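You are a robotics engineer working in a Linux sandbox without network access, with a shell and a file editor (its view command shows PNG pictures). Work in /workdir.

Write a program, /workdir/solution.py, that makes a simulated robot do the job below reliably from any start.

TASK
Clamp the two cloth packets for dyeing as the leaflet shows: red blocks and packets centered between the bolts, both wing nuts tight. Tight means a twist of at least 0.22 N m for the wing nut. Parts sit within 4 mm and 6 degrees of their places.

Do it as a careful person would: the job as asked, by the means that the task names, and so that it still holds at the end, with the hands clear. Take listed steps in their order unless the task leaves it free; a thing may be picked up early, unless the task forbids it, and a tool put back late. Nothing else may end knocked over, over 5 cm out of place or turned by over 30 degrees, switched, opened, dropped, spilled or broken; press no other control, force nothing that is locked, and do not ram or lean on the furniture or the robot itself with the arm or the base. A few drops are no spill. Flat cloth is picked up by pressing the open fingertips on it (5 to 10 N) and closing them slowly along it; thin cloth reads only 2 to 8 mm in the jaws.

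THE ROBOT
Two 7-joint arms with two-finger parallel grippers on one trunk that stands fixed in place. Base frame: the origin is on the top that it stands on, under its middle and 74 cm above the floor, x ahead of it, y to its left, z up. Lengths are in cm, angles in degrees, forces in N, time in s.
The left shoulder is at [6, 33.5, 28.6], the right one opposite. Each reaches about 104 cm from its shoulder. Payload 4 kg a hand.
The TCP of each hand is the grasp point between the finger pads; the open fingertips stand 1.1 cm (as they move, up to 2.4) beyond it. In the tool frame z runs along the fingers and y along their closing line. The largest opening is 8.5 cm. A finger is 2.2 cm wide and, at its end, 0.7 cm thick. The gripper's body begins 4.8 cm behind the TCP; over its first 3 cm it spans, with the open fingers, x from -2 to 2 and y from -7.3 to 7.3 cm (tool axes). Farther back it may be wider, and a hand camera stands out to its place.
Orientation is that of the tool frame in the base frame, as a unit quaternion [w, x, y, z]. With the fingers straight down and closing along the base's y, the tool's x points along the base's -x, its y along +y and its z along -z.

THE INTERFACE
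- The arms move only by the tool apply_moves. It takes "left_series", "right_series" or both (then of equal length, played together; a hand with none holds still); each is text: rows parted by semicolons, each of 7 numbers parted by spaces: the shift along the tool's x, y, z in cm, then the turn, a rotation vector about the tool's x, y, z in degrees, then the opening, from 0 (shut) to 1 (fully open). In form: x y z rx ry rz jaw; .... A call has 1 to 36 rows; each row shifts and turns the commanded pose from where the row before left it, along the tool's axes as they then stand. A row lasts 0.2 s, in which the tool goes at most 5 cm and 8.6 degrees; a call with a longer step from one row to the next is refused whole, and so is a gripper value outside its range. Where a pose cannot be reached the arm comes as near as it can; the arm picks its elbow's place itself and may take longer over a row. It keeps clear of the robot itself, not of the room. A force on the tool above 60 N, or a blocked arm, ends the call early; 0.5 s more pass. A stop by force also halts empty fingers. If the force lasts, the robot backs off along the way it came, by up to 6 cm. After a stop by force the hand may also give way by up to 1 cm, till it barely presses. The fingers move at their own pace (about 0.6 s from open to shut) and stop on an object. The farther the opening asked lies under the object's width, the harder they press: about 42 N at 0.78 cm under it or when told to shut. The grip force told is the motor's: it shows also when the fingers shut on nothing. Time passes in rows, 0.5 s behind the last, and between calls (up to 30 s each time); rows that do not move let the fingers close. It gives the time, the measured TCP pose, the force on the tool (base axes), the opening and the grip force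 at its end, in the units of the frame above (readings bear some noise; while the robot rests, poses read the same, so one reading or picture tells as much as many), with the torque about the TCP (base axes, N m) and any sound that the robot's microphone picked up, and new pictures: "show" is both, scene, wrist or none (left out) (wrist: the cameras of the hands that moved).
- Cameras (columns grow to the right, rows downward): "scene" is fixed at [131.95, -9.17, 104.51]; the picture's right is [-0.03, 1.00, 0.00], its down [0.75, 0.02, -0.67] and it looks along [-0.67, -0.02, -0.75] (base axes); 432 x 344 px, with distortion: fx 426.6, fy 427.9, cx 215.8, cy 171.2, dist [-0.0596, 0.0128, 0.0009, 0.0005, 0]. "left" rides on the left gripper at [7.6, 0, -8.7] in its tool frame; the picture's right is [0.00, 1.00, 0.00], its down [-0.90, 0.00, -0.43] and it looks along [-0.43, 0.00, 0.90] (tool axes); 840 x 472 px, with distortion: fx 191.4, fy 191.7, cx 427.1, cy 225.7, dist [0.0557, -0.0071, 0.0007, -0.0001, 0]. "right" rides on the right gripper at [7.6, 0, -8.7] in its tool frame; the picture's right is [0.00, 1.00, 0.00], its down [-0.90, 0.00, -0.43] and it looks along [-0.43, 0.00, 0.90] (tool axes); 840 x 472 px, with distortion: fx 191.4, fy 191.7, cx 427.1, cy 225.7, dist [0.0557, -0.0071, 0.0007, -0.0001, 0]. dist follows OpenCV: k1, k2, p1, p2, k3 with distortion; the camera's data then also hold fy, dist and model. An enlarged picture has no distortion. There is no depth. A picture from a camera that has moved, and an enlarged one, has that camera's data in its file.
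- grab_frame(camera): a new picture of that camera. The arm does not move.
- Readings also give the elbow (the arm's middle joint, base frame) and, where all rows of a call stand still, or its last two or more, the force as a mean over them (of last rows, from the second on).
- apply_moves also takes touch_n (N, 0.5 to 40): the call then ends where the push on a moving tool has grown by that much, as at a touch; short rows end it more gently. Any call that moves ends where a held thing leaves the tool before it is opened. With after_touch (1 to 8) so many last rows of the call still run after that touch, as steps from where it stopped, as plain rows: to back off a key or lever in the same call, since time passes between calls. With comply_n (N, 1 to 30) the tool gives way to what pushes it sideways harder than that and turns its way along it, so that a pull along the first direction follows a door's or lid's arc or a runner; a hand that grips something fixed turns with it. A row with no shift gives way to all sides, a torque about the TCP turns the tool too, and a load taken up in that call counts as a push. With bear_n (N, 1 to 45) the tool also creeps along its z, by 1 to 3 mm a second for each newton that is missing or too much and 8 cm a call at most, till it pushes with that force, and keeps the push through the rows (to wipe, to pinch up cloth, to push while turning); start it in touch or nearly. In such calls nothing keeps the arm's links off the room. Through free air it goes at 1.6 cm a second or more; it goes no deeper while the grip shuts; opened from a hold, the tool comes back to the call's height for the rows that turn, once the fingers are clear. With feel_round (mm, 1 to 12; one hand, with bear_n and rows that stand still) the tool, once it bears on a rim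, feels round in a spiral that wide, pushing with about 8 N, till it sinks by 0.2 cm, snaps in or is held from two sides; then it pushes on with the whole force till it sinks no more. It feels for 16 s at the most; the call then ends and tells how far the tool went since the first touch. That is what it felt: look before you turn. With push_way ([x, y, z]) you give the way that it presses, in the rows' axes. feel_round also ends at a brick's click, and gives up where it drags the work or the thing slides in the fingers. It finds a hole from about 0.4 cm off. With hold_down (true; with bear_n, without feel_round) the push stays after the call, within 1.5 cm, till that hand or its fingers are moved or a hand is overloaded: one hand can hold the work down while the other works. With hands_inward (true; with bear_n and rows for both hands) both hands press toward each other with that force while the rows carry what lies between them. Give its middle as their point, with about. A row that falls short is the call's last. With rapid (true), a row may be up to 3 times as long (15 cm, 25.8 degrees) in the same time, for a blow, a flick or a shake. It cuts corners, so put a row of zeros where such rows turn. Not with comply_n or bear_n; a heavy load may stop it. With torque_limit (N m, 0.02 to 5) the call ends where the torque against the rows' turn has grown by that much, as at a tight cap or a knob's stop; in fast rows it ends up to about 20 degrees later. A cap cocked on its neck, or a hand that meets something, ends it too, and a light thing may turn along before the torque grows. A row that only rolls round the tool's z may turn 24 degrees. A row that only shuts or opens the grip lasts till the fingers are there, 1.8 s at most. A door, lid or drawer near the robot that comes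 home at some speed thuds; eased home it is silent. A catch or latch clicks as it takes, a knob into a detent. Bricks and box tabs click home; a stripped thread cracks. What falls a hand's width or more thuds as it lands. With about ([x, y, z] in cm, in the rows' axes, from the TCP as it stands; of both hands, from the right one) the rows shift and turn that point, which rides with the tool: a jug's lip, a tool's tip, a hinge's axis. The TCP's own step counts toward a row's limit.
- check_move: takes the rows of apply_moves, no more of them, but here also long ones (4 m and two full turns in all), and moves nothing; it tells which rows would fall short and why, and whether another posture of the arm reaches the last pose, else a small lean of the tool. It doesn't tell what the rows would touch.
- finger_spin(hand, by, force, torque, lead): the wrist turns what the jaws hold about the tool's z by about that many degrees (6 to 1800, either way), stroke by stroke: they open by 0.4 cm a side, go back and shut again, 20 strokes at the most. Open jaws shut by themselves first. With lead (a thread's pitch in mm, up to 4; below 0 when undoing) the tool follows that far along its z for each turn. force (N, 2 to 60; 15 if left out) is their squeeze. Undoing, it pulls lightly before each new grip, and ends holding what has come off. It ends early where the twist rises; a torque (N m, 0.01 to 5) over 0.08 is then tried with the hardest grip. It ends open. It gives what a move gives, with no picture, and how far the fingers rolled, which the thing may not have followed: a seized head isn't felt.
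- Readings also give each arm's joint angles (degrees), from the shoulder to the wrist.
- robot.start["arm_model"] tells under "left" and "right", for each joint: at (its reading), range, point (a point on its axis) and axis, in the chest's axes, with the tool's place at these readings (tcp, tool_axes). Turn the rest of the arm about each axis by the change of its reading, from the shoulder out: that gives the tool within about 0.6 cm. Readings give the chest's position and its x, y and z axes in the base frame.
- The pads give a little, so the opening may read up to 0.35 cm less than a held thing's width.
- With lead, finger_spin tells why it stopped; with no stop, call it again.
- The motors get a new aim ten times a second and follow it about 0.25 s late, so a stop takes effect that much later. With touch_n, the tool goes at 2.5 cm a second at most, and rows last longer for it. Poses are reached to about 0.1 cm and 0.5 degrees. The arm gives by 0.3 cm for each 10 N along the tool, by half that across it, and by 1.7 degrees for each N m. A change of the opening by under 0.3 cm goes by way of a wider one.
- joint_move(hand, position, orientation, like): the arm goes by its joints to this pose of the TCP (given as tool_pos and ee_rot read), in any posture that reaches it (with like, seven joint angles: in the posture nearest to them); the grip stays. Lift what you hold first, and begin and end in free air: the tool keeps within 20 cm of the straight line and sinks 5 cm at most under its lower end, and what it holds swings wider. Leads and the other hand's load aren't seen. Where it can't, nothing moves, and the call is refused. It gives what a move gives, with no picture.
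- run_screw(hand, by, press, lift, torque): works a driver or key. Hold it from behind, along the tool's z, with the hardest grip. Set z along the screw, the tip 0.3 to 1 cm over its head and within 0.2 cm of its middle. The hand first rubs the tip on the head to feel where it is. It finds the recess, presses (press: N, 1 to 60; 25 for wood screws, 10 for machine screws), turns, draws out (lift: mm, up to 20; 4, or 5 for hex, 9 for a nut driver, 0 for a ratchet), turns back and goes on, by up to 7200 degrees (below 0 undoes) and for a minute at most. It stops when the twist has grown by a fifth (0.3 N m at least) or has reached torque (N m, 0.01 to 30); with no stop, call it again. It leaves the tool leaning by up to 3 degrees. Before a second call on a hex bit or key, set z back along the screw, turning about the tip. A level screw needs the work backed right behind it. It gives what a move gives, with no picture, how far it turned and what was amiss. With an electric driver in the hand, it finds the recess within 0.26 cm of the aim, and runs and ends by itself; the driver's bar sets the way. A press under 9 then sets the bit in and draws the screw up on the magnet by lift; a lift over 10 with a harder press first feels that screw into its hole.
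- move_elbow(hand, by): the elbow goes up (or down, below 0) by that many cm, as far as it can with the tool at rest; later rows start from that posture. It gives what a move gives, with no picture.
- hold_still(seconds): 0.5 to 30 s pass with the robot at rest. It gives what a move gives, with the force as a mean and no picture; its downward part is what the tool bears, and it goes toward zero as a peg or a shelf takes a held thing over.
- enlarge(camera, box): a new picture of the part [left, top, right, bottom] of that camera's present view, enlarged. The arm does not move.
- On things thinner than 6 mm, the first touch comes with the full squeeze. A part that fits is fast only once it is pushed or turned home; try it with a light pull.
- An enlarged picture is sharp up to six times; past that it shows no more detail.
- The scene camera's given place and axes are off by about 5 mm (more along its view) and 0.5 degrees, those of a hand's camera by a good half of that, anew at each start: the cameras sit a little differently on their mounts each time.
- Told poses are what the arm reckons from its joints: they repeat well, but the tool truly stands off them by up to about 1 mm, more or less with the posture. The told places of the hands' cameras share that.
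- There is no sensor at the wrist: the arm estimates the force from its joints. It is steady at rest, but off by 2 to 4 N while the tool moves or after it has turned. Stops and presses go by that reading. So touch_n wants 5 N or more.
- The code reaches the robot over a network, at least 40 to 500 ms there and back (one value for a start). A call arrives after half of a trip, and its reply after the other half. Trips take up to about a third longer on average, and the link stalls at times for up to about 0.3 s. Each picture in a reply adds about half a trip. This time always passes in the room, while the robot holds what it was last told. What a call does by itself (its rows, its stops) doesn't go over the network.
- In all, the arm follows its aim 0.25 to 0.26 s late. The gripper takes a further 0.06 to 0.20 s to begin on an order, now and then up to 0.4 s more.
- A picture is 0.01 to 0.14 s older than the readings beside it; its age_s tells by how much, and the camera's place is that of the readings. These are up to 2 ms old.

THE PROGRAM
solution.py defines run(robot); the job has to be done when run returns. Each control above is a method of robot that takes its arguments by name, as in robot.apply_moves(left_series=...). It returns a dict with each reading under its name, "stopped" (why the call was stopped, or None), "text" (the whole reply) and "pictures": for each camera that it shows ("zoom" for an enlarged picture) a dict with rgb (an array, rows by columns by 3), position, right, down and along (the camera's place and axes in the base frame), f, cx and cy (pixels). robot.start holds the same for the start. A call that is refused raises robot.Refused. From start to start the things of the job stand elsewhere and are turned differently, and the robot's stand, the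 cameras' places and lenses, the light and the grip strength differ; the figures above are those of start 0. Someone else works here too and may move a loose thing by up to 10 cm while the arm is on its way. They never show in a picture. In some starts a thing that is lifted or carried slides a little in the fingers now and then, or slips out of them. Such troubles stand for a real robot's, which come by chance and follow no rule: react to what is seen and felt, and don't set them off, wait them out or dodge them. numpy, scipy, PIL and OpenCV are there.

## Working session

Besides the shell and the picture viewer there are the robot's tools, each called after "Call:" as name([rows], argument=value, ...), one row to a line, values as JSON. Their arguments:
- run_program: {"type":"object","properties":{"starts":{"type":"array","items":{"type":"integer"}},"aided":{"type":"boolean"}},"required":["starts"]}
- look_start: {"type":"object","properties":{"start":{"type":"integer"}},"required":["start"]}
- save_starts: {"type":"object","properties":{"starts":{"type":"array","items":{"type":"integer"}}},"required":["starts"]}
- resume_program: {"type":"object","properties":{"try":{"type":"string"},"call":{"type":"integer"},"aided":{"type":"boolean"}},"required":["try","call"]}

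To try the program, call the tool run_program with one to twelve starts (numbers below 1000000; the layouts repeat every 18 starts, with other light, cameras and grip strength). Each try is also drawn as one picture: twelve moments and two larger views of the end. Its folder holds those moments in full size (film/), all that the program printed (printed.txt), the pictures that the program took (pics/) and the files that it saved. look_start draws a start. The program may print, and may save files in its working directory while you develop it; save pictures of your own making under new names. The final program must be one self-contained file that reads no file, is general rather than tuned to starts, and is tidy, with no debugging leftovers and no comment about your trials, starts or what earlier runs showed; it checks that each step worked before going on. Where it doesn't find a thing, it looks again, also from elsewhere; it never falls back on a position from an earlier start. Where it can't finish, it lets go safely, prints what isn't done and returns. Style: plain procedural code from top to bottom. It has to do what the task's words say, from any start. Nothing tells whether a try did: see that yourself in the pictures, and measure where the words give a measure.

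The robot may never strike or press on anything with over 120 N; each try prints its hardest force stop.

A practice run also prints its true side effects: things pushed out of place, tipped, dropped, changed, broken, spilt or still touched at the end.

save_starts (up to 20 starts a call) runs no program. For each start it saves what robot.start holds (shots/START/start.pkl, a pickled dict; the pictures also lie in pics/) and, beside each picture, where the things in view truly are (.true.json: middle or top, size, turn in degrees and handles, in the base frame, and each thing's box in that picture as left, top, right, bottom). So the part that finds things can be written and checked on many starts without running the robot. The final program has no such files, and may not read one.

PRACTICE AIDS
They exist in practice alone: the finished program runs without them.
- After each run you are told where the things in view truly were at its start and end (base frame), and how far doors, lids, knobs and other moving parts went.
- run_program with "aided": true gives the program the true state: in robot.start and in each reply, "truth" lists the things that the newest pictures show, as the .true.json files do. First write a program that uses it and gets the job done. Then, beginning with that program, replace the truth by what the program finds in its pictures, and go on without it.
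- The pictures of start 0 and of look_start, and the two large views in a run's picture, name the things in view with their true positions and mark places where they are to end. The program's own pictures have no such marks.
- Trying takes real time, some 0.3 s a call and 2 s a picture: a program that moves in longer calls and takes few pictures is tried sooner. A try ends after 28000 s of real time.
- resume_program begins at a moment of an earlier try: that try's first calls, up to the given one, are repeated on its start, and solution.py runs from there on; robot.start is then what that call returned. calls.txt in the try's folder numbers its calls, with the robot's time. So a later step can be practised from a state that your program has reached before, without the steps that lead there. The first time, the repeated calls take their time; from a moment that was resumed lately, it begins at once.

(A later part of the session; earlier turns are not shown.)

```bash
cd /workdir; cat src/c_task.py
```

```text
# ---------------------------------------------------------------- finding the clamp and the parts

def best_hand(part, goal):
    """The hand that reaches the part and its goal best; the working one if both do."""
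    def cost(hand):
        there = spare_reach(hand, at_height(part, 7.5) @ FINGERS_DOWN)
        back = spare_reach(hand, at_height(goal, CRUISE) @ FINGERS_DOWN)
        return max(0, 1 - there) + 8 * (back < 1) + 0.5 * (hand not in state['working'])
    return min(HANDS, key=cost)


def over(hand, pose, angle, back, z=CRUISE):
    """The tool pose with this heading that stands back from the pose, but not behind the mat."""
    frame = upright([*pose[:2, 3], z], angle) @ shift(-back)
    if state['mat'] is not None:
        behind = max(0.0, between(state['mat'], frame)[1, 3] - MAT_HALF[1])
        frame = shift(*-behind * state['mat'][:3, 1]) @ frame
    return within_reach(hand, frame @ FINGERS_DOWN)


def crosswise(hand):
    """The heading across the clamp's base that points away from the hand's shoulder."""
    away = outward(hand, state['base'])
    return away + wrap(heading(state['base']) + 90 - away, 180)


def overviews(middle):
    """Pictures of the table from high over several places."""
    for along, turn in (0, 0), (20, 0), (-20, 0), (10, 70), (-10, -70):
        place = middle @ shift(along)
        hand = best_hand(place, place)
        away = outward(hand, place)
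        travel(hand, over(hand, place, away + wrap(heading(middle) + 90 - away, 180) + turn, 0, HIGH - 4))
        yield look(hand)


def surveys(middle):
    """Pictures of the table, one after another: from where the cameras are, then from elsewhere."""
    for camera in sorted(state['working']) + ['scene']:
        yield look(camera)
    yield from overviews(middle)


def bolt_end(view, side, reach):
    """The pose of a bolt's end, or of the bore of the nut on it, or None."""
    if side in state['nuts']:
        return find_circle(view, on_base(side * BOLT_X, state['nuts'][side] + KIT['nut'][3]), HOLE_RADIUS['nut'], reach)
    return find_circle(view, on_base(side * BOLT_X, BOLT_TOP), BOLT_END_RADIUS, reach)


def fix_bolt(view, side):
    """Shifts the base's pose to where one bolt shows. Returns whether it does."""
    end = bolt_end(view, side, 0.8)
    if end is not None:
        state['base'] = shift(*(end - on_base(side * BOLT_X, 0))[:2, 3]) @ state['base']
    return end is not None


def fix_base(view, reach=0.8):
    """Takes the base's pose from its two bolts. Returns whether both show where they should."""
    ends = [bolt_end(view, side, reach) for side in (1, -1)]
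    if ends[0] is None or ends[1] is None or abs(apart(*ends) - 2 * BOLT_X) > 0.4 * reach:
        return False
    x, y, _ = ends[0][:3, 3] - ends[1][:3, 3]
    state['base'] = upright([*(ends[0][:2, 3] + ends[1][:2, 3]) / 2, MAT_TOP], np.degrees(np.arctan2(y, x)))
    return True


def adopt_base(view, near, half):
    """Takes the base's pose from its outline, if the picture shows it. Each bolt keeps its side."""
    for rough in spot(view, 'base', near, half)[:1]:
        pose = measure(view, 'base', rough)
        pose = rough if pose is None else pose
        state['base'] = upright(pose[:3, 3], heading(near) + wrap(heading(pose) - heading(near), 180))
        return True
    return False


def view_base(hand, turn=0, margin=1.0):
    """A picture of the clamp from above."""
    travel(hand, over(hand, state['base'], crosswise(hand) + turn, 5))
    ends = box(on_base(0, BOLT_TOP), BOLT_X + margin + 1, margin + 1)
    return look_at(hand, np.vstack([box(state['base'], 11 + margin, 4.5 + margin, 0, 2.2), ends]))


def sight_base(hand):
    """Looks down on the clamp and renews its pose; looks round for it if it has been moved."""
    view = view_base(hand)
    if fix_base(view):
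        return view
    last = state['base']
    for survey in surveys(last):
        if adopt_base(survey, last, 20):
            view = view_base(hand, margin=3)
            if adopt_base(view, state['base'], 3) and fix_base(view):
                return view
    state['base'] = last
    raise RuntimeError('the bolts are not to be seen')


def sight_bolt(hand, side, angle):
    """Looks down on one bolt, with this heading, and renews its place."""
    for _ in range(2):
        bolt = on_base(side * BOLT_X, BOLT_TOP)
        travel(hand, over(hand, bolt, angle, CAMERA_X))
        view = look_at(hand, box(bolt, 3, 3))
        if fix_bolt(view, side):
            return view
        sight_base(hand)
    raise RuntimeError('a bolt is not to be seen')


def calibrate(hand):
    """Finds how the hand's camera truly sits, from three views of the ring and the bolts' ends."""
    marks = np.array([[0, 0, BASE_TOP], [BOLT_X, 0, BOLT_TOP], [-BOLT_X, 0, BOLT_TOP]]) - [0, 0, MAT_TOP]
    sightings = []
    for turn in 55, 0, -55, -25, 25:
        view = view_base(hand, turn, margin=1.5 if sightings else 3.5)
        if not adopt_base(view, state['base'], 4):
            return False
        circles = [find_circle(view, on_base(0, BASE_TOP), RING_RADIUS, 1.2), bolt_end(view, 1, 1.2), bolt_end(view, -1, 1.2)]
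        sightings += [(view, mark, project(view, found[:3, 3])) for mark, found in zip(marks, circles) if found is not None]
        if len(sightings) < 9:
            continue
        give, start = np.array([0.4, 0.4, 0.4, 0.4, 0.4, 0.4, 2, 2, 5]), state['base']

        def misses(values):
            mount, (x, y, angle) = shift(*(values * give)[:6]), (values * give)[6:]
            errors = []
            for seen, mark, pixel in sightings:
                point = transform(start @ shift(x, y, rz=angle), mark)
                scale = np.linalg.norm(point - seen['told'][:3, 3]) / seen['f']
                errors += list((project(dict(seen, pose=seen['told'] @ mount), point) - pixel) * scale)
            return np.array(errors)

        rough = least_squares(lambda values: np.r_[misses(values) / 0.02, values], np.zeros(9), loss='soft_l1').x
        best = least_squares(lambda values: np.r_[misses(values) / 0.02, values], rough, loss='cauchy').x
        if (np.abs(misses(best)) < 0.05).sum() >= 17:
            state['mount'][hand] = shift(*(best * give)[:6])
            x, y, angle = (best * give)[6:]
            state['base'] = start @ shift(x, y, rz=angle)
            return True
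    return False


def find_base():
    """Finds the clamp's base and calibrates the cameras of both hands on it."""
    middle = upright([52, 0, MAT_TOP], 90)
    waiting = list(HANDS)
    for view in surveys(middle):
        if adopt_base(view, middle, 40):
            while waiting and calibrate(waiting[0]):
                waiting.pop(0)
            if not waiting:
                return
    raise RuntimeError('the base of the clamp is not to be found')


def find_mat():
    """Finds the mat's middle and axes, with y toward the robot, where the leaflet stands."""
    points = grid(upright(state['base'][:3, 3]), 60, 0.4)
    for view in overviews(state['base']):
        mask = cv2.morphologyEx(np.uint8(sample(view['mat'], project(view, points)) > 0.5), cv2.MORPH_OPEN, np.ones((4, 4)))
        count, labels, sizes, _ = cv2.connectedComponentsWithStats(mask)
        patches = [index for index in range(1, count) if sizes[index, -1] > sizes[1:, -1].max() / 4]
        if patches:
            middle, sides, angle = cv2.minAreaRect(np.float32(points[np.isin(labels, patches)][:, :2]))
            if np.abs(np.sort(sides)[::-1] - 2 * MAT_HALF).max() < 5:
                mat = upright([*middle, MAT_TOP], angle + 90 * (sides[0] < sides[1]))
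                state['mat'] = mat @ shift(rz=180 * (mat[:2, 1] @ middle > 0))
                return
    raise RuntimeError('the mat is not to be found')


def on_stick(view, washer):
    """Whether wood shows right beside the washer."""
    beside = transform(washer, [circle(radius) for radius in (1.5, 1.7, 1.9)])
    return sample(view['wood'], project(view, beside)).mean() > 0.06


def examine(hand, kind, guess):
    """Looks straight down on a loose part. Returns its pose and the picture, or None."""
    _, length, width, _ = KIT[kind]
    for _ in range(2):
        away = outward(hand, guess)
        angle = away if kind in ROUND else away + wrap(heading(guess) + 90 * (kind == 'bar') - away, 180)
        travel(hand, over(hand, guess, angle, CAMERA_X))
        view = look_at(hand, box(guess, length / 2 + 5, width / 2 + 5))
        for rough in sorted(spot(view, kind, guess, 4, loose=True), key=lambda pose: apart(pose, guess)):
            rough = at_height(rough, MAT_TOP if off_mat(rough[:3, 3]) < 1 else 0)
            if kind == 'washer' and on_stick(view, rough):
                rough = at_height(rough, STICK_TOP)
            part = measure(view, kind, rough)
            if part is not None:
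                break
        else:
            return None
        if apart(part, guess) < 2.5:
            break
        guess = part
    return part, view


def find_loose(kind, goal, guess):
    """Finds a part on the table. Returns the hand for it, its pose and a picture from above."""
    guesses = (rough for view in surveys(state['mat']) for rough in spot(view, kind, state['mat'], 48, loose=True)[:2])
    for rough in itertools.chain([] if guess is None else [guess], guesses):
        hand = best_hand(rough, goal)
        found = examine(hand, kind, rough)
        if found:
            return (hand, *found)
    raise LookupError('no %s is to be found' % kind)


def find_on_clamp(hand, kind, level, side):
    """The pose of the part on the clamp, or None if it is not there."""
    if kind in ('washer', 'nut'):
        bolt = on_base(side * BOLT_X, BOLT_TOP)
        travel(hand, over(hand, bolt, outward(hand, bolt), CAMERA_X))
        view = look_at(hand, box(bolt, 3, 3))
        part = measure(view, kind, at_height(bolt, level))
        if kind == 'washer':
            fix_bolt(view, side)
        return part
    view = sight_base(hand)
    if kind == 'bar':
        pose, share = fit(view, 'rgb', bodies(kind), holes(kind), on_base(0, level), (0.2, 0.2, 0, 0, 0, 2), (0.4, 0.2))
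        return pose if share > 0.4 else None
    for rough in spot(view, kind, on_base(0, level), 5):
        part = measure(view, kind, rough)
        if part is not None:
            return part
    return None


# ---------------------------------------------------------------- picking and placing

def clearance(pose, width):
    """How far the hand at this pose, with what it holds, stays from the clamp and the leaflet."""
    balls = [(0, side * y, z, radius) for side in (-1, 1) for y, z, radius in
             ((width / 2 + 0.6, -0.5, 1.2), (width / 2 + 1.3, -3.2, 1.8), (4.7, -8, 2.1))]
    balls += [(0, 0, -8.5, 3.8), (CAMERA_X, 0, -10, 3.0), (0, 0, -18, 4.6)]
    if state['held']:
        kind, held = state['held']
        underside = itertools.product(np.linspace(-0.5, 0.5, 15) * KIT[kind][1], (-width / 2, 0, width / 2), [0])
        balls += [(*point, 0) for point in transform(held, list(underside))]
    middles, radii = transform(pose, np.array(balls)[:, :3]), np.array(balls)[:, 3]
    x, y, z = transform(np.linalg.inv(at_height(state['base'], 0)), middles).T
    blocks = [(abs(x) - 11, abs(y) - 4.5, z - BASE_TOP),
              (abs(x) - (10.2 if state['top'] > 10 else 5.2), abs(y) - 2.6, z - state['top']),
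              (abs(abs(x) - BOLT_X) - 0.4, abs(y) - 0.4, z - BOLT_TOP)]
    gaps = [np.linalg.norm(np.maximum(block, 0), axis=0) for block in blocks]
    gaps.append(0.9 * (MAT_HALF[1] + 2.5 - transform(np.linalg.inv(state['mat']), middles)[:, 1]) + 0.43 * z)
    return (np.min(gaps, axis=0) - radii).min()


def plan_grasp(hand, kind, part, view):
    """The best tool pose and opening to take the part: in reach, clear of its neighbours, upright."""
    _, length, width, _ = KIT[kind]
    wide = width + (2.0 if length > 3 else 1.6)
    tips = part[2, 3] + {'bar': 0.05, 'washer': -0.45}.get(kind, 0.2)
    if kind == 'washer' and part[2, 3] < STICK_TOP:
        tips = part[2, 3]
    turns = {'block': range(0, 360, 15), 'washer': range(0, 360, 10), 'nut': (-FLAT_ANGLE, 180 - FLAT_ANGLE)}
    if view is None and kind == 'block':
        part = upright(part[:3, 3], heading(state['base']))
    x, y = np.meshgrid(np.linspace(-1.4, 1.4, 9), np.linspace(width / 2 + 0.45, wide / 2 + 1.1, 7))
    fingers = np.vstack([np.dstack([x, side * y, 0 * x]) for side in (-1, 1)])
    if view is not None:
        ground = view['mat'] if part[2, 3] else view['white']
        taken = cv2.morphologyEx(1 - ground, cv2.MORPH_OPEN, np.ones((5, 5)))
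    options = []
    for turn, along in itertools.product(turns.get(kind, (0, 180)), (0, -1.5, 1.5, -3, 3) if kind == 'bar' else (0,)):
        frame = part @ shift(along, rz=turn)
        cost = abs(along) + abs(swing(hand, frame)) / 90 + 50 * (abs(swing(hand, frame)) > 150)
        if view is not None:
            cost += 40 * sample(taken, project(view, transform(frame, fingers))).mean()
        for pitch, roll in itertools.product((0, -6, 6, -12, 12, -20, 20, -30, 30), (0, -4, 4, -8, 8)):
            drop = 1.1 * np.sin(np.radians(abs(pitch))) + width / 2 * np.sin(np.radians(abs(roll)))
            pose = at_height(frame, tips + 0.7 * drop + 0.5) @ shift(rx=roll, ry=pitch) @ FINGERS_DOWN @ shift(z=0.5 - tip_depth(width))
            short = max(0, -spare_reach(hand, shift(z=3.5) @ pose))
            tight = max(0, 0.3 - clearance(pose, wide)) if view is not None else max(0, abs(wrap(turn, 180)) - 1)
            options.append((cost + abs(pitch) / 4 + abs(roll) / 2 + 3 * bool(pitch or roll) + 30 * short + 20 * tight, pose))
    return min(options, key=lambda option: option[0])[1], wide


def pick(hand, kind, part, view):
    """Takes the part. Returns its pose in the tool's frame."""
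    _, length, width, height = KIT[kind]
    grasp, wide = plan_grasp(hand, kind, part, view)
    hover = shift(z=3.5) @ grasp
    travel(hand, hover, wide)
    check = measure(look_at(hand, box(part, length / 2 + 2, width / 2 + 2, 0, height)), kind, part)
    if check is None or apart(check, part) > 0.6:
        raise RuntimeError('the %s is no longer where it was' % kind)
    settle(hand, hover, 0.08 if length < 3 else 0.15)
    lower(hand, tool(hand)[2, 3] - grasp[2, 3], 8, stride=0.4)
    if tool(hand)[2, 3] > grasp[2, 3] + 0.45:
        raise RuntimeError('the fingers met something beside the %s' % kind)
    set_opening(hand, 0)
    if not width - 0.4 < opening(hand) < width + 0.6:
        raise RuntimeError('the fingers did not close well on the %s' % kind)
    x, _, z = between(tool(hand), part)[:3, 3]
    if kind in ROUND:
        part = upright(part[:3, 3], heading(grasp) + FLAT_ANGLE * (kind == 'nut'))
    else:
        part = upright(part[:3, 3], heading(grasp) + wrap(heading(part) - heading(grasp), 180))
    lean = numbers(FINGERS_DOWN @ between(grasp, upright(part[:3, 3], heading(grasp))))[4]
    held = shift(x, 0, z) @ FINGERS_DOWN @ shift(ry=lean) @ shift(rz=FLAT_ANGLE * (kind == 'nut'))
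    state['held'] = (kind, held)
    move(hand, within_reach(hand, shift(z=max(2.5, 5 - part[2, 3])) @ state['aim'][hand]), stride=1.5)
    return held


def release(hand, width):
    set_opening(hand, width)
    state['held'] = None


def set_down(hand):
    """Lays the held part on a free piece of the mat, within easy reach, and returns that place."""
    kind, held = state['held']
    move(hand, way_up(hand, CRUISE), stride=3)
    start = tool(hand) @ held
    view = look(hand)
    points = grid(upright(state['base'][:3, 3]), 40, 0.5)
    free = cv2.morphologyEx(sample(view['mat'], project(view, points)), cv2.MORPH_CLOSE, np.ones((2, 2), np.uint8))
    local = transform(np.linalg.inv(state['base']), points)
    far = [np.linalg.norm(points[..., :2] - state['shoulder'][name][:2], axis=2) for name in (hand, *HANDS)]
    cost = (0.1 * np.linalg.norm(points - start[:3, 3], axis=2) + 3 * np.maximum(0, far[0] - 68)
            + 0.3 * np.maximum(0, np.maximum(*far[1:]) - 68) + 0.5 * np.maximum(0, 35 - far[0]))
    cost += 3 * np.maximum(0, np.minimum(19 - abs(local[..., 0]), 11 - abs(local[..., 1])))
    options = []
    for turn in (0,) if kind in ROUND else (0, -15, 15, -30, 30, -45, 45):
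        total = cost + abs(turn) / 30 + 100 * (1 - mean_under(free, footprint(kind, heading(start) + turn, 0.5) < 3))
        index = np.unravel_index(total.argmin(), total.shape)
        options.append((total[index], upright(points[index], heading(start) + turn)))
    place = min(options, key=lambda option: option[0])[1]
    travel(hand, shift(z=3) @ place @ np.linalg.inv(held))
    lower(hand, 3.6, 6, stride=0.2)
    release(hand, KIT[kind][2] + 2)
    move(hand, way_up(hand, CRUISE))
    return place


def let_go():
    """Frees the working hand after a mishap and lifts it clear. Returns where it laid a part."""
    laid = None
    for hand in sorted(state['working']):
        if state['held'] and opening(hand) > 0.5:
            laid = set_down(hand)
        elif state['jaw'][hand] == 0:
            release(hand, opening(hand) + 1.5)
        state['held'] = None
        move(hand, way_up(hand, CRUISE))
    return laid


def carry(hand, goal, side):
    """Takes the held part low to the clamp's side, and from there no higher than needed to the goal."""
    def free(poses):
        return list(itertools.takewhile(lambda pose: clearance(pose, opening(hand)) > 0.9, poses))

    corner = state['aim'][hand]
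    x, y, _ = between(state['base'], corner)[:3, 3]
    if abs(x) > 12 or abs(y) > 6:
        beside = goal.copy()
        beside[:3, 3] = *transform(state['base'], [side * BOLT_X, np.sign(y) * 10.5, 0])[:2], corner[2, 3]
        corner = ([corner] + free(line(hand, corner, within_reach(hand, beside), 2)))[-1]
    for z in np.arange(max(goal[2, 3], corner[2, 3]), CRUISE + 2):
        raised = [within_reach(hand, at_height(pose, z)) for pose in (corner, goal)]
        way = line(hand, *raised, 1.5)
        if len(free(way)) == len(way):
            break
    move(hand, corner, *raised, goal, stride=3)


def place(hand, kind, level, side):
    """Brings the held part to its place on the clamp and lets go once it rests there."""
    _, length, width, height = KIT[kind]
    away = outward(hand, on_base(side * BOLT_X, level))
    angle = away + wrap(heading(state['base']) - away, 180)
    near = 1 if abs(wrap(angle - heading(state['base']))) < 90 else -1
    aside = shift(y=4 * near * np.sign(between(state['base'], tool(hand))[1, 3]) * (kind == 'bar'))
    if side:
        angle, near, aside = away + (125 + FLAT_ANGLE) * (kind == 'nut'), side, shift(-4, 1.5 * (kind == 'nut'))
    clear = BOLT_TOP + 1.2 if kind in HOLE_RADIUS else level + 2
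    held = state['held'][1]
    carry(hand, within_reach(hand, upright(on_base(side * BOLT_X, clear)[:3, 3], angle) @ aside @ np.linalg.inv(held)), side)

    pose = tool(hand) @ held
    view = look_at(hand, np.vstack([box(pose, max(length / 2, 2) + 0.8, width / 2 + 0.6, -0.5, height + 1),
                                    box(on_base(near * BOLT_X, BOLT_TOP), 1.3, 1.3)]))
    pose = measure_held(view, kind, pose) if abs(opening(hand) - width) < 0.25 else None
    if pose is None:
        raise RuntimeError('the %s has shifted in the fingers' % kind)
    held = between(tool(hand), pose)
    state['held'] = (kind, held)
    if tilt(held) > {'nut': 6, 'washer': 40}.get(kind, 15):
        raise RuntimeError('the %s sits askew in the fingers' % kind)
    if not fix_bolt(view, near):
        raise RuntimeError('the bolt is no longer where it was')
    if tilt(held) < 3 or kind == 'nut':
        held = shift(*held[:3, 3]) @ FINGERS_DOWN @ shift(rz=heading(FINGERS_DOWN @ held))

    target = upright(on_base(side * BOLT_X, clear - 0.6)[:3, 3], angle) @ np.linalg.inv(held)
    move(hand, shift(z=0.6) @ target, target, stride=2)
    settle(hand, target, 0.05 if kind in HOLE_RADIUS else 0.1)
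    lower(hand, (tool(hand) @ held)[2, 3] - level + 0.6, 8 if kind == 'bar' else 6, stride=0.08 if side else 0.12)
    if (tool(hand) @ held)[2, 3] > (BOLT_TOP - 0.2 if kind == 'washer' else level + 0.6):
        raise RuntimeError('the %s does not go down to its place' % kind)
    if kind == 'nut':
        start_nut(hand, held)
    release(hand, NUT_OPENING if kind == 'nut' else width + 1.4)


def install(kind, level, side):
    """Fetches one part and puts it in its place, till a look at the clamp shows it there."""
    carried, guess = False, None
    for _ in range(12):
        try:
            goal, part, view = on_base(side * BOLT_X, level), None, None
            if carried:
                hand = best_hand(goal, goal)
                part = find_on_clamp(hand, kind, level, side)
                goal, carried = on_base(side * BOLT_X, level), False
            if part is None:
                hand, part, view = find_loose(kind, goal, guess)
            elif apart(part, goal) < 0.25 and (kind in ROUND or abs(wrap(heading(part) - heading(goal), 180)) < 3):
                return
            if kind == 'bar':
                sight_base(hand)
            held = pick(hand, kind, part, view)
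            askew = (tilt(held) > 2 and kind != 'washer') or opening(hand) > KIT[kind][2] + 0.2
            if askew or spare_reach(hand, at_height(goal, CRUISE) @ FINGERS_DOWN) < 0:
                guess = set_down(hand)
            else:
                carried, guess = True, None
                place(hand, kind, level, side)
        except (RuntimeError, state['robot'].Refused) as trouble:
            print('Trying again:', trouble)
            guess = let_go()
    raise RuntimeError('the %s could not be put in its place' % kind)


# ---------------------------------------------------------------- the wing nuts

def rolls(pose, angle, stride, width):
    """A course that rolls the hand about its own axis; above 0 it screws a nut down."""
    turns = np.linspace(0, angle, int(abs(angle) / stride - 1e-6) + 2)[1:]
    return [(pose @ shift(rz=turn), width) for turn in turns]


def start_nut(hand, held):
    """Turns the held nut about its own axis, pressing lightly, so that the thread takes it."""
    axis = shift(*held[:2, 3])
    course = [(pose @ np.linalg.inv(axis), 0) for pose, _ in rolls(state['aim'][hand] @ axis, 250, 8, 0)]
    stopped = play(hand, course, bear_n=4)
    if stopped:
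        raise RuntimeError('the nut does not start on its bolt: ' + stopped)


def reach_nut(side):
    """Brings an open hand round the nut on this bolt. Returns the hand and the nut's height."""
    bolt = on_base(side * BOLT_X, state['nuts'][side])
    hand = best_hand(bolt, bolt)
    above = sight_bolt(hand, side, outward(hand, bolt))
    nut = measure(above, 'nut', on_base(side * BOLT_X, state['nuts'][side]))
    if nut is None:
        raise RuntimeError('a nut does not show on its bolt')
    middle = outward(hand, nut) + 20
    angle = middle + wrap(heading(nut) - FLAT_ANGLE - middle, 180)
    travel(hand, over(hand, nut, angle, 0, CRUISE - 1), NUT_OPENING)
    bore = nut @ shift(z=KIT['nut'][3])
    aside = look_at(hand, box(bore, 2, 2))
    second = find_circle(aside, bore, HOLE_RADIUS['nut'], 0.9)
    if second is None:
        raise RuntimeError('a nut does not show on its bolt')
    eyes = [view['pose'][:3, 3] for view in (above, aside)]
    rays = [found[:3, 3] - eye for found, eye in zip((bore, second), eyes)]
    shares = np.linalg.lstsq(np.column_stack([rays[0], -rays[1]]), eyes[1] - eyes[0], rcond=None)[0]
    x, y, z = (eyes[0] + shares[0] * rays[0] + eyes[1] + shares[1] * rays[1]) / 2 - [0, 0, KIT['nut'][3]]
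    state['nuts'][side] = z
    grasp = upright([x, y, max(z, NUT_SEAT) + 0.4 + tip_depth(KIT['nut'][2])], angle) @ FINGERS_DOWN
    settle(hand, shift(z=CRUISE - 1 - grasp[2, 3]) @ grasp, 0.1)
    if lower(hand, tool(hand)[2, 3] - grasp[2, 3], 8, stride=0.4) and tool(hand)[2, 3] > grasp[2, 3] + 0.3:
        raise RuntimeError('the fingers met something beside a nut')
    settle(hand, grasp, 0.06)
    return hand, z


def grip_nut(hand, z=None):
    """Shuts the fingers on the nut's hub, half a turn further back if the wrist has run out."""
    aim, course = state['aim'][hand], []
    if swing(hand, aim) < -75:
        course = [(aim, NUT_OPENING)] + rolls(aim if z is None else at_height(aim, z), -180, 22.5, NUT_OPENING)
        aim = course[-1][0]
        course.append((aim, NUT_OPENING))
    if play(hand, course + [(aim, 0)]) or not 1.2 < opening(hand) < 1.9:
        raise RuntimeError('the fingers did not close well on a nut')


def run_down(side):
    """Screws the nut down till it is close over its washer."""
    for _ in range(5):
        hand, z = reach_nut(side)
        angle = min((z - NUT_SEAT) / PITCH * 360 - 270, 1620)
        if angle < 150:
            return
        while angle > 20:
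            grip_nut(hand)
            aim = state['aim'][hand]
            stroke = min(angle, swing(hand, aim) + 90)
            pressed = aim @ shift(z=PITCH * stroke / 360)
            if play(hand, [(pressed, 0)] + rolls(pressed, stroke, 20, 0)):
                raise RuntimeError('a nut does not turn freely')
            angle -= stroke
        release(hand, NUT_OPENING)
    raise RuntimeError('a nut does not run down its bolt')


def twist(hand, readings=1):
    """The torque about the vertical on the tool, as a mean of readings at rest."""
    values = [state['now'][hand + '_wrist_torque'][2]]
    values += [call('hold_still', seconds=0.5)[hand + '_wrist_torque'][2] for _ in range(readings - 1)]
    return np.mean(values)


def tighten(side):
    """Turns the nut till it bears the twist. Pressing down keeps the loose base from turning too."""
    hand, z = reach_nut(side)
    height, turned, last = state['aim'][hand][2, 3], 0, 0.0 if z > NUT_SEAT + 0.06 else 0.3
    while turned < 1260:
        if state['jaw'][hand] or swing(hand, state['aim'][hand]) < -75:
            grip_nut(hand, height - min(z - NUT_SEAT, PITCH * turned / 360))
        step = 12 if last > 0.2 else 24
        play(hand, rolls(state['aim'][hand], step, 12, 0), bear_n=15, hold_down=True)
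        turned += step
        last = twist(hand)
        if last > TWIST:
            held = twist(hand, 3)
            set_opening(hand, 3)
            if held - twist(hand, 3) > TWIST:
                set_opening(hand, NUT_OPENING)
                state['nuts'][side] = NUT_SEAT
                return
    raise RuntimeError('a nut does not come tight')


def keep_trying(step, side):
    for _ in range(2):
        try:
            return step(side)
        except (RuntimeError, state['robot'].Refused) as trouble:
            print('Trying again:', trouble)
            let_go()
    return step(side)


# ---------------------------------------------------------------- the job

def begin(robot):
    start = robot.start
    state.clear()
    state.update(robot=robot, now=dict(start), working=set(HANDS), held=None, base=None, mat=None, top=BASE_TOP, nuts={},
                 aim={}, jaw={}, shoulder={}, wrist_way={}, lens={}, mount={}, mat_tone={})
    for hand in HANDS:
        arm = start['arm_model'][hand]
        state['shoulder'][hand] = np.add(start['chest position'], np.dot(arm['point'][1], start['chest axes']))
        state['wrist_way'][hand] = -np.sign(np.dot(arm['axis'][6], arm['tool_axes'][2]))
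        state['aim'][hand], state['jaw'][hand], state['mount'][hand] = tool(hand), FULL_OPENING, np.eye(4)
        view = as_view(start['pictures'][hand], hand)
        state['lens'][hand] = dict(view, in_tool=between(tool(hand), view['told']))


def run(robot):
    begin(robot)
    to_do = [kind for kind, _, _ in STEPS] + ['tightening the nuts']
    try:
        for hand in HANDS:
            park(hand)
        find_base()
        find_mat()
        for kind, level, side in STEPS:
            install(kind, level, side)
            state['top'] = max(state['top'], level + KIT[kind][3])
            if kind == 'nut':
                state['nuts'][side] = level
                keep_trying(run_down, side)
            to_do.pop(0)
        for side in -1, 1, -1:
            keep_trying(tighten, side)
        print('Done: the packets are clamped and both wing nuts are tight.')
    except (RuntimeError, LookupError, robot.Refused) as trouble:
        print('Gave up: %s. Not done: %s.' % (trouble, ', '.join(to_do)))
    try:
        let_go()
        for hand in sorted(state['working']):
            park(hand)
    except (RuntimeError, robot.Refused) as trouble:
        print('The hands could not be taken clear:', trouble)
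```

```bash
cd /workdir; cat src/hooks.py; cat rp.py; cat mont.py; ls runs/017_start0 runs/017_start0/film
```

```text
# ======== development hooks (not in the final program)
import pickle as _pk, time as _time, traceback as _tb
_LOG = open('log.txt', 'w')
_REC = []
np.set_printoptions(precision=2, suppress=True, linewidth=200)
def _log(*a):
    print('%6.1f' % state.get('now', {}).get('t', 0), *a, file=_LOG, flush=True)
def _fmt(v):
    if isinstance(v, np.ndarray) and v.shape == (4, 4):
        if v[2, 2] < 0: n = numbers(v @ FINGERS_DOWN); return 'D[%.2f %.2f %.2f|h%.1f t%.1f]' % (*v[:3, 3], heading(v), tilt(v))
        return '[%.2f %.2f %.2f|h%.1f t%.1f]' % (*v[:3, 3], heading(v), tilt(v))
    if isinstance(v, dict): return 'view%s' % v.get('n', '')
    if isinstance(v, (list, tuple)): return '(' + ' '.join(_fmt(x) for x in v) + ')'
    if isinstance(v, np.ndarray) and v.size > 8: return 'arr'
    if isinstance(v, float): return '%.2f' % v
    return str(v)
_NAMES = {'block': 'resist block', 'white packet': 'cloth packet', 'yellow packet': 'cloth packet', 'bar': 'clamp bar', 'washer': 'steel washer', 'nut': 'wing nut', 'base': 'clamp base'}
def _true(kind, near):
    T = [t for t in state['now'].get('truth') or [] if t['name'] == _NAMES[kind]]
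    if not T or near is None: return ''
    t = min(T, key=lambda t: np.linalg.norm(np.array(t['centre']) - near[:3, 3]))
    return 'TRUE %s y%s t%s z%s' % (t['centre'], t['yaw'], t['tilt'], t['foot_top_z'][0])
_N = [0]
_call0 = call
_prev = {}
def call(name, **a):
    r = _call0(name, **a); _N[0] += 1
    for h in HANDS:
        if h + '_series' in a:
            _log('   #%d' % _N[0], h[0], len(a[h + '_series'].split(';')), {k: v for k, v in a.items() if 'series' not in k} or '', _fmt(tool(h)), 'w', r[h + '_grip_width'], 'F', r[h + '_force'], 'Tz', r[h + '_wrist_torque'][2], 'J7', r[h + '_joint angles'][6], (r['stopped'] or '')[:150],
                 [l for l in r['text'].split('\n') if not l.startswith(('left', 'right', 'chest', 't:', 'stopped'))] or '')
    if r.get('truth'):
        s = sorted((t['name'][-6:], *t['centre'], t.get('yaw'), t.get('tilt')) for t in r['truth'] if t['name'] in _NAMES.values())
        ch = [x for x in s if x not in _prev]
        _prev.update({x: 1 for x in s})
        if ch: _log('        truth', ' '.join('%s(%s %s %s y%s t%s)' % x for x in ch))
    return r
_as_view0 = as_view
def as_view(picture, camera):
    v = _as_view0(picture, camera); v['n'] = _N[0]
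    _REC.append(dict(n=_N[0], camera=camera, pic={k: x for k, x in picture.items() if k != 'rgb'}, now={k: x for k, x in state['now'].items() if k not in ('pictures', 'text', 'arm_model')},
                     st=_pk.dumps({k: state[k] for k in ('base', 'mat', 'top', 'nuts', 'held', 'mount', 'mat_tone', 'shoulder')})))
    return v
def _wrap(name):
    f = globals()[name]
    def g(*a, **k):
        t0 = _time.process_time()
        if name in ('install', 'run_down', 'tighten', 'set_down', 'place', 'let_go', 'calibrate'): _log('==', name, _fmt(a))
        r = f(*a, **k)
        x = ''
        if name == 'measure': x = _true(a[1], r if r is not None else a[2])
        if name == 'measure_held': x = ('d ' + str(numbers(between(a[2], r))) if r is not None else '') + ' ' + _true(a[1], a[2])
        if name in ('fix_base', 'fix_bolt', 'calibrate', 'sight_bolt'): x = _fmt(state['base']) + ' ' + _true('base', state['base'])
        if name == 'find_mat': x = _fmt(state['mat'])
        if name == 'calibrate': x += str(numbers(state['mount'][a[0]]))
        if name == 'fit':
            if a[2]: _log('      fit', a[1], 'share %.2f' % r[1])
        elif name == 'find_circle': _log('      circle', _fmt(a[0]), a[2], _fmt(r))
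        else: _log(name, _fmt(a), '->', _fmt(r), x, 'c%.1f' % (_time.process_time() - t0))
        return r
    globals()[name] = g
for _n in 'install run_down tighten set_down place let_go calibrate measure measure_held fix_base fix_bolt find_mat fit find_circle spot plan_grasp pick reach_nut twist find_on_clamp'.split(): _wrap(_n)
_print0 = print
def print(*a, **k):
    if 'file' not in k: _print0('%.0f' % state['now']['t'], *[str(x)[:110] for x in a]); _log('!!', *a)
    else: _print0(*a, **k)
_run0 = run
def run(robot):
    try: _run0(robot)
    except Exception:
        _log(_tb.format_exc()); _print0(_tb.format_exc()[-400:])
    _pk.dump(_REC, open('rec.pkl', 'wb'))
import sys,pickle,json,glob,os;sys.path.insert(0,'/workdir/src')
import main;from main import *
from PIL import Image
import mont
np.set_printoptions(precision=2,suppress=True,linewidth=200)
N={'block': 'resist block', 'white packet': 'cloth packet', 'yellow packet': 'cloth packet', 'bar': 'clamp bar', 'washer': 'steel washer', 'nut': 'wing nut', 'base': 'clamp base'}
_c={}
def recs(run):
    if run not in _c:
        d=glob.glob(f'/workdir/runs/{run}*')[0];R=pickle.load(open(d+'/rec.pkl','rb'))
        F=sorted(glob.glob(d+'/pics/*.json'),key=lambda f:int(os.path.basename(f).split('_')[0]));F=[f for f in F if 'true' not in f and not os.path.basename(f).startswith('000')]
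        R=[r for r in R if r['n']];assert len(R)==len(F),(len(R),len(F))
        for r,f in zip(R,F): r['file']=f[:-4]+'png'
        _c[run]=(d,{r['n']:r for r in R})
    return _c[run]
def load(run,n,off=0):
    d,R=recs(run);r=R[n]
    state.update(pickle.loads(r['st']));state['now']=r['now']
    f=r['file']
    v=as_view(dict(r['pic'],rgb=np.array(Image.open(f).convert('RGB'))),r['camera']);v['cam']=r['camera'];return v
COL={'mat':(0,0,255),'white':(255,255,255),'wood':(160,90,30),'yellow':(255,255,0),'red':(255,0,0)}
def labels(v):
    return np.uint8(np.clip(sum(v[k][...,None]*np.array(c) for k,c in COL.items()),0,255))
def draw(v,pose,kind,img=None,col=(0,255,0)):
    img=np.uint8(v['rgb']).copy() if img is None else img
    P,_=outline(v,pose,bodies(kind),holes(kind))
    for x,y in project(v,transform(pose,P)): cv2.circle(img,(int(x*8),int(y*8)),10,col,-1,cv2.LINE_AA,3)
    return img
def true(kind,near):
    T=[t for t in state['now'].get('truth') or [] if t['name']==N[kind]]
    return min(T,key=lambda t:np.linalg.norm(np.array(t['centre'])-near[:3,3])) if T else None
import sys,glob,numpy as np
from PIL import Image,ImageDraw
def mont(files,cols,out='/workdir/view/a.png',scale=1,label=True):
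    a=[Image.open(f).convert('RGB') if isinstance(f,str) else Image.fromarray(f) for f in files]
    a=[i.resize((int(i.width*scale),int(i.height*scale)),Image.LANCZOS) if scale!=1 else i for i in a]
    w=max(i.width for i in a);h=max(i.height for i in a);rows=-(-len(a)//cols)
    M=Image.new('RGB',(w*cols,h*rows));D=ImageDraw.Draw(M)
    for k,i in enumerate(a):
        M.paste(i,(k%cols*w,k//cols*h))
        if label and isinstance(files[k],str): D.text((k%cols*w+2,k//cols*h+2),files[k].replace('runs/','')[-40:],fill=(255,255,0))
    M.save(out)
if __name__=='__main__':
    mont(sys.argv[3:],int(sys.argv[1]),scale=float(sys.argv[2]))
runs/017_start0:
calls.txt
film
film.png
log.txt
pics
printed.txt
rec.pkl
solution.py

runs/017_start0/film:
00_0s.png
01_18s.png
02_43s.png
03_65s.png
04_93s.png
05_118s.png
06_144s.png
07_175s.png
08_222s.png
09_278s.png
10_345s.png
11_417s.png
```

```bash
cd /workdir; for s in 0 4 5 9; do echo == $s; cut -c1-170 runs/017_start$s/printed.txt | head -30; done
```

```text
== 0
166 Trying again: the bar is no longer where it was
186 Trying again: a move was stopped: stopped in row 3 (right hand): the held thing left the tool; the commanded pose is now the
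242 Trying again: a move was stopped: stopped in row 3 (right hand): the arm was blocked; the commanded pose is now the measured
264 Trying again: the fingers did not close well on the washer
278 Trying again: the fingers did not close well on the washer
292 Trying again: the fingers did not close well on the washer
304 Trying again: the fingers did not close well on the washer
318 Trying again: the fingers did not close well on the washer
337 Trying again: the fingers did not close well on the washer
350 Trying again: the fingers did not close well on the washer
367 Trying again: the fingers did not close well on the washer
379 Trying again: the fingers did not close well on the washer
395 Trying again: the fingers did not close well on the washer
408 Trying again: the fingers did not close well on the washer
411 Gave up: the washer could not be put in its place. Not done: washer, washer, nut, nut, tightening the nuts.
== 4
219 Trying again: the bar is no longer where it was
275 Trying again: a move was stopped: stopped in row 3 (right hand): the arm was blocked; the commanded pose is now the measured
300 Trying again: the fingers did not close well on the washer
329 Trying again: the bolt is no longer where it was
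356 Trying again: the fingers did not close well on the washer
369 Trying again: the fingers did not close well on the washer
383 Trying again: the fingers did not close well on the washer
397 Trying again: the fingers did not close well on the washer
412 Trying again: the fingers did not close well on the washer
426 Trying again: the fingers did not close well on the washer
440 Trying again: the fingers did not close well on the washer
460 Trying again: the fingers did not close well on the washer
474 Trying again: the fingers did not close well on the washer
477 Gave up: the washer could not be put in its place. Not done: washer, washer, nut, nut, tightening the nuts.
== 5
443 Trying again: the fingers did not close well on a nut
449 Trying again: a nut does not show on its bolt
451 Gave up: a nut does not show on its bolt. Not done: nut, tightening the nuts.
== 9
239 Trying again: the bolt is no longer where it was
266 Trying again: the fingers did not close well on the washer
280 Trying again: the fingers did not close well on the washer
296 Trying again: the fingers did not close well on the washer
310 Trying again: the fingers did not close well on the washer
323 Trying again: the fingers did not close well on the washer
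336 Trying again: the fingers did not close well on the washer
348 Trying again: the fingers did not close well on the washer
361 Trying again: the fingers did not close well on the washer
374 Trying again: the fingers did not close well on the washer
387 Trying again: the fingers did not close well on the washer
401 Trying again: the fingers did not close well on the washer
404 Gave up: the washer could not be put in its place. Not done: washer, washer, nut, nut, tightening the nuts.
```

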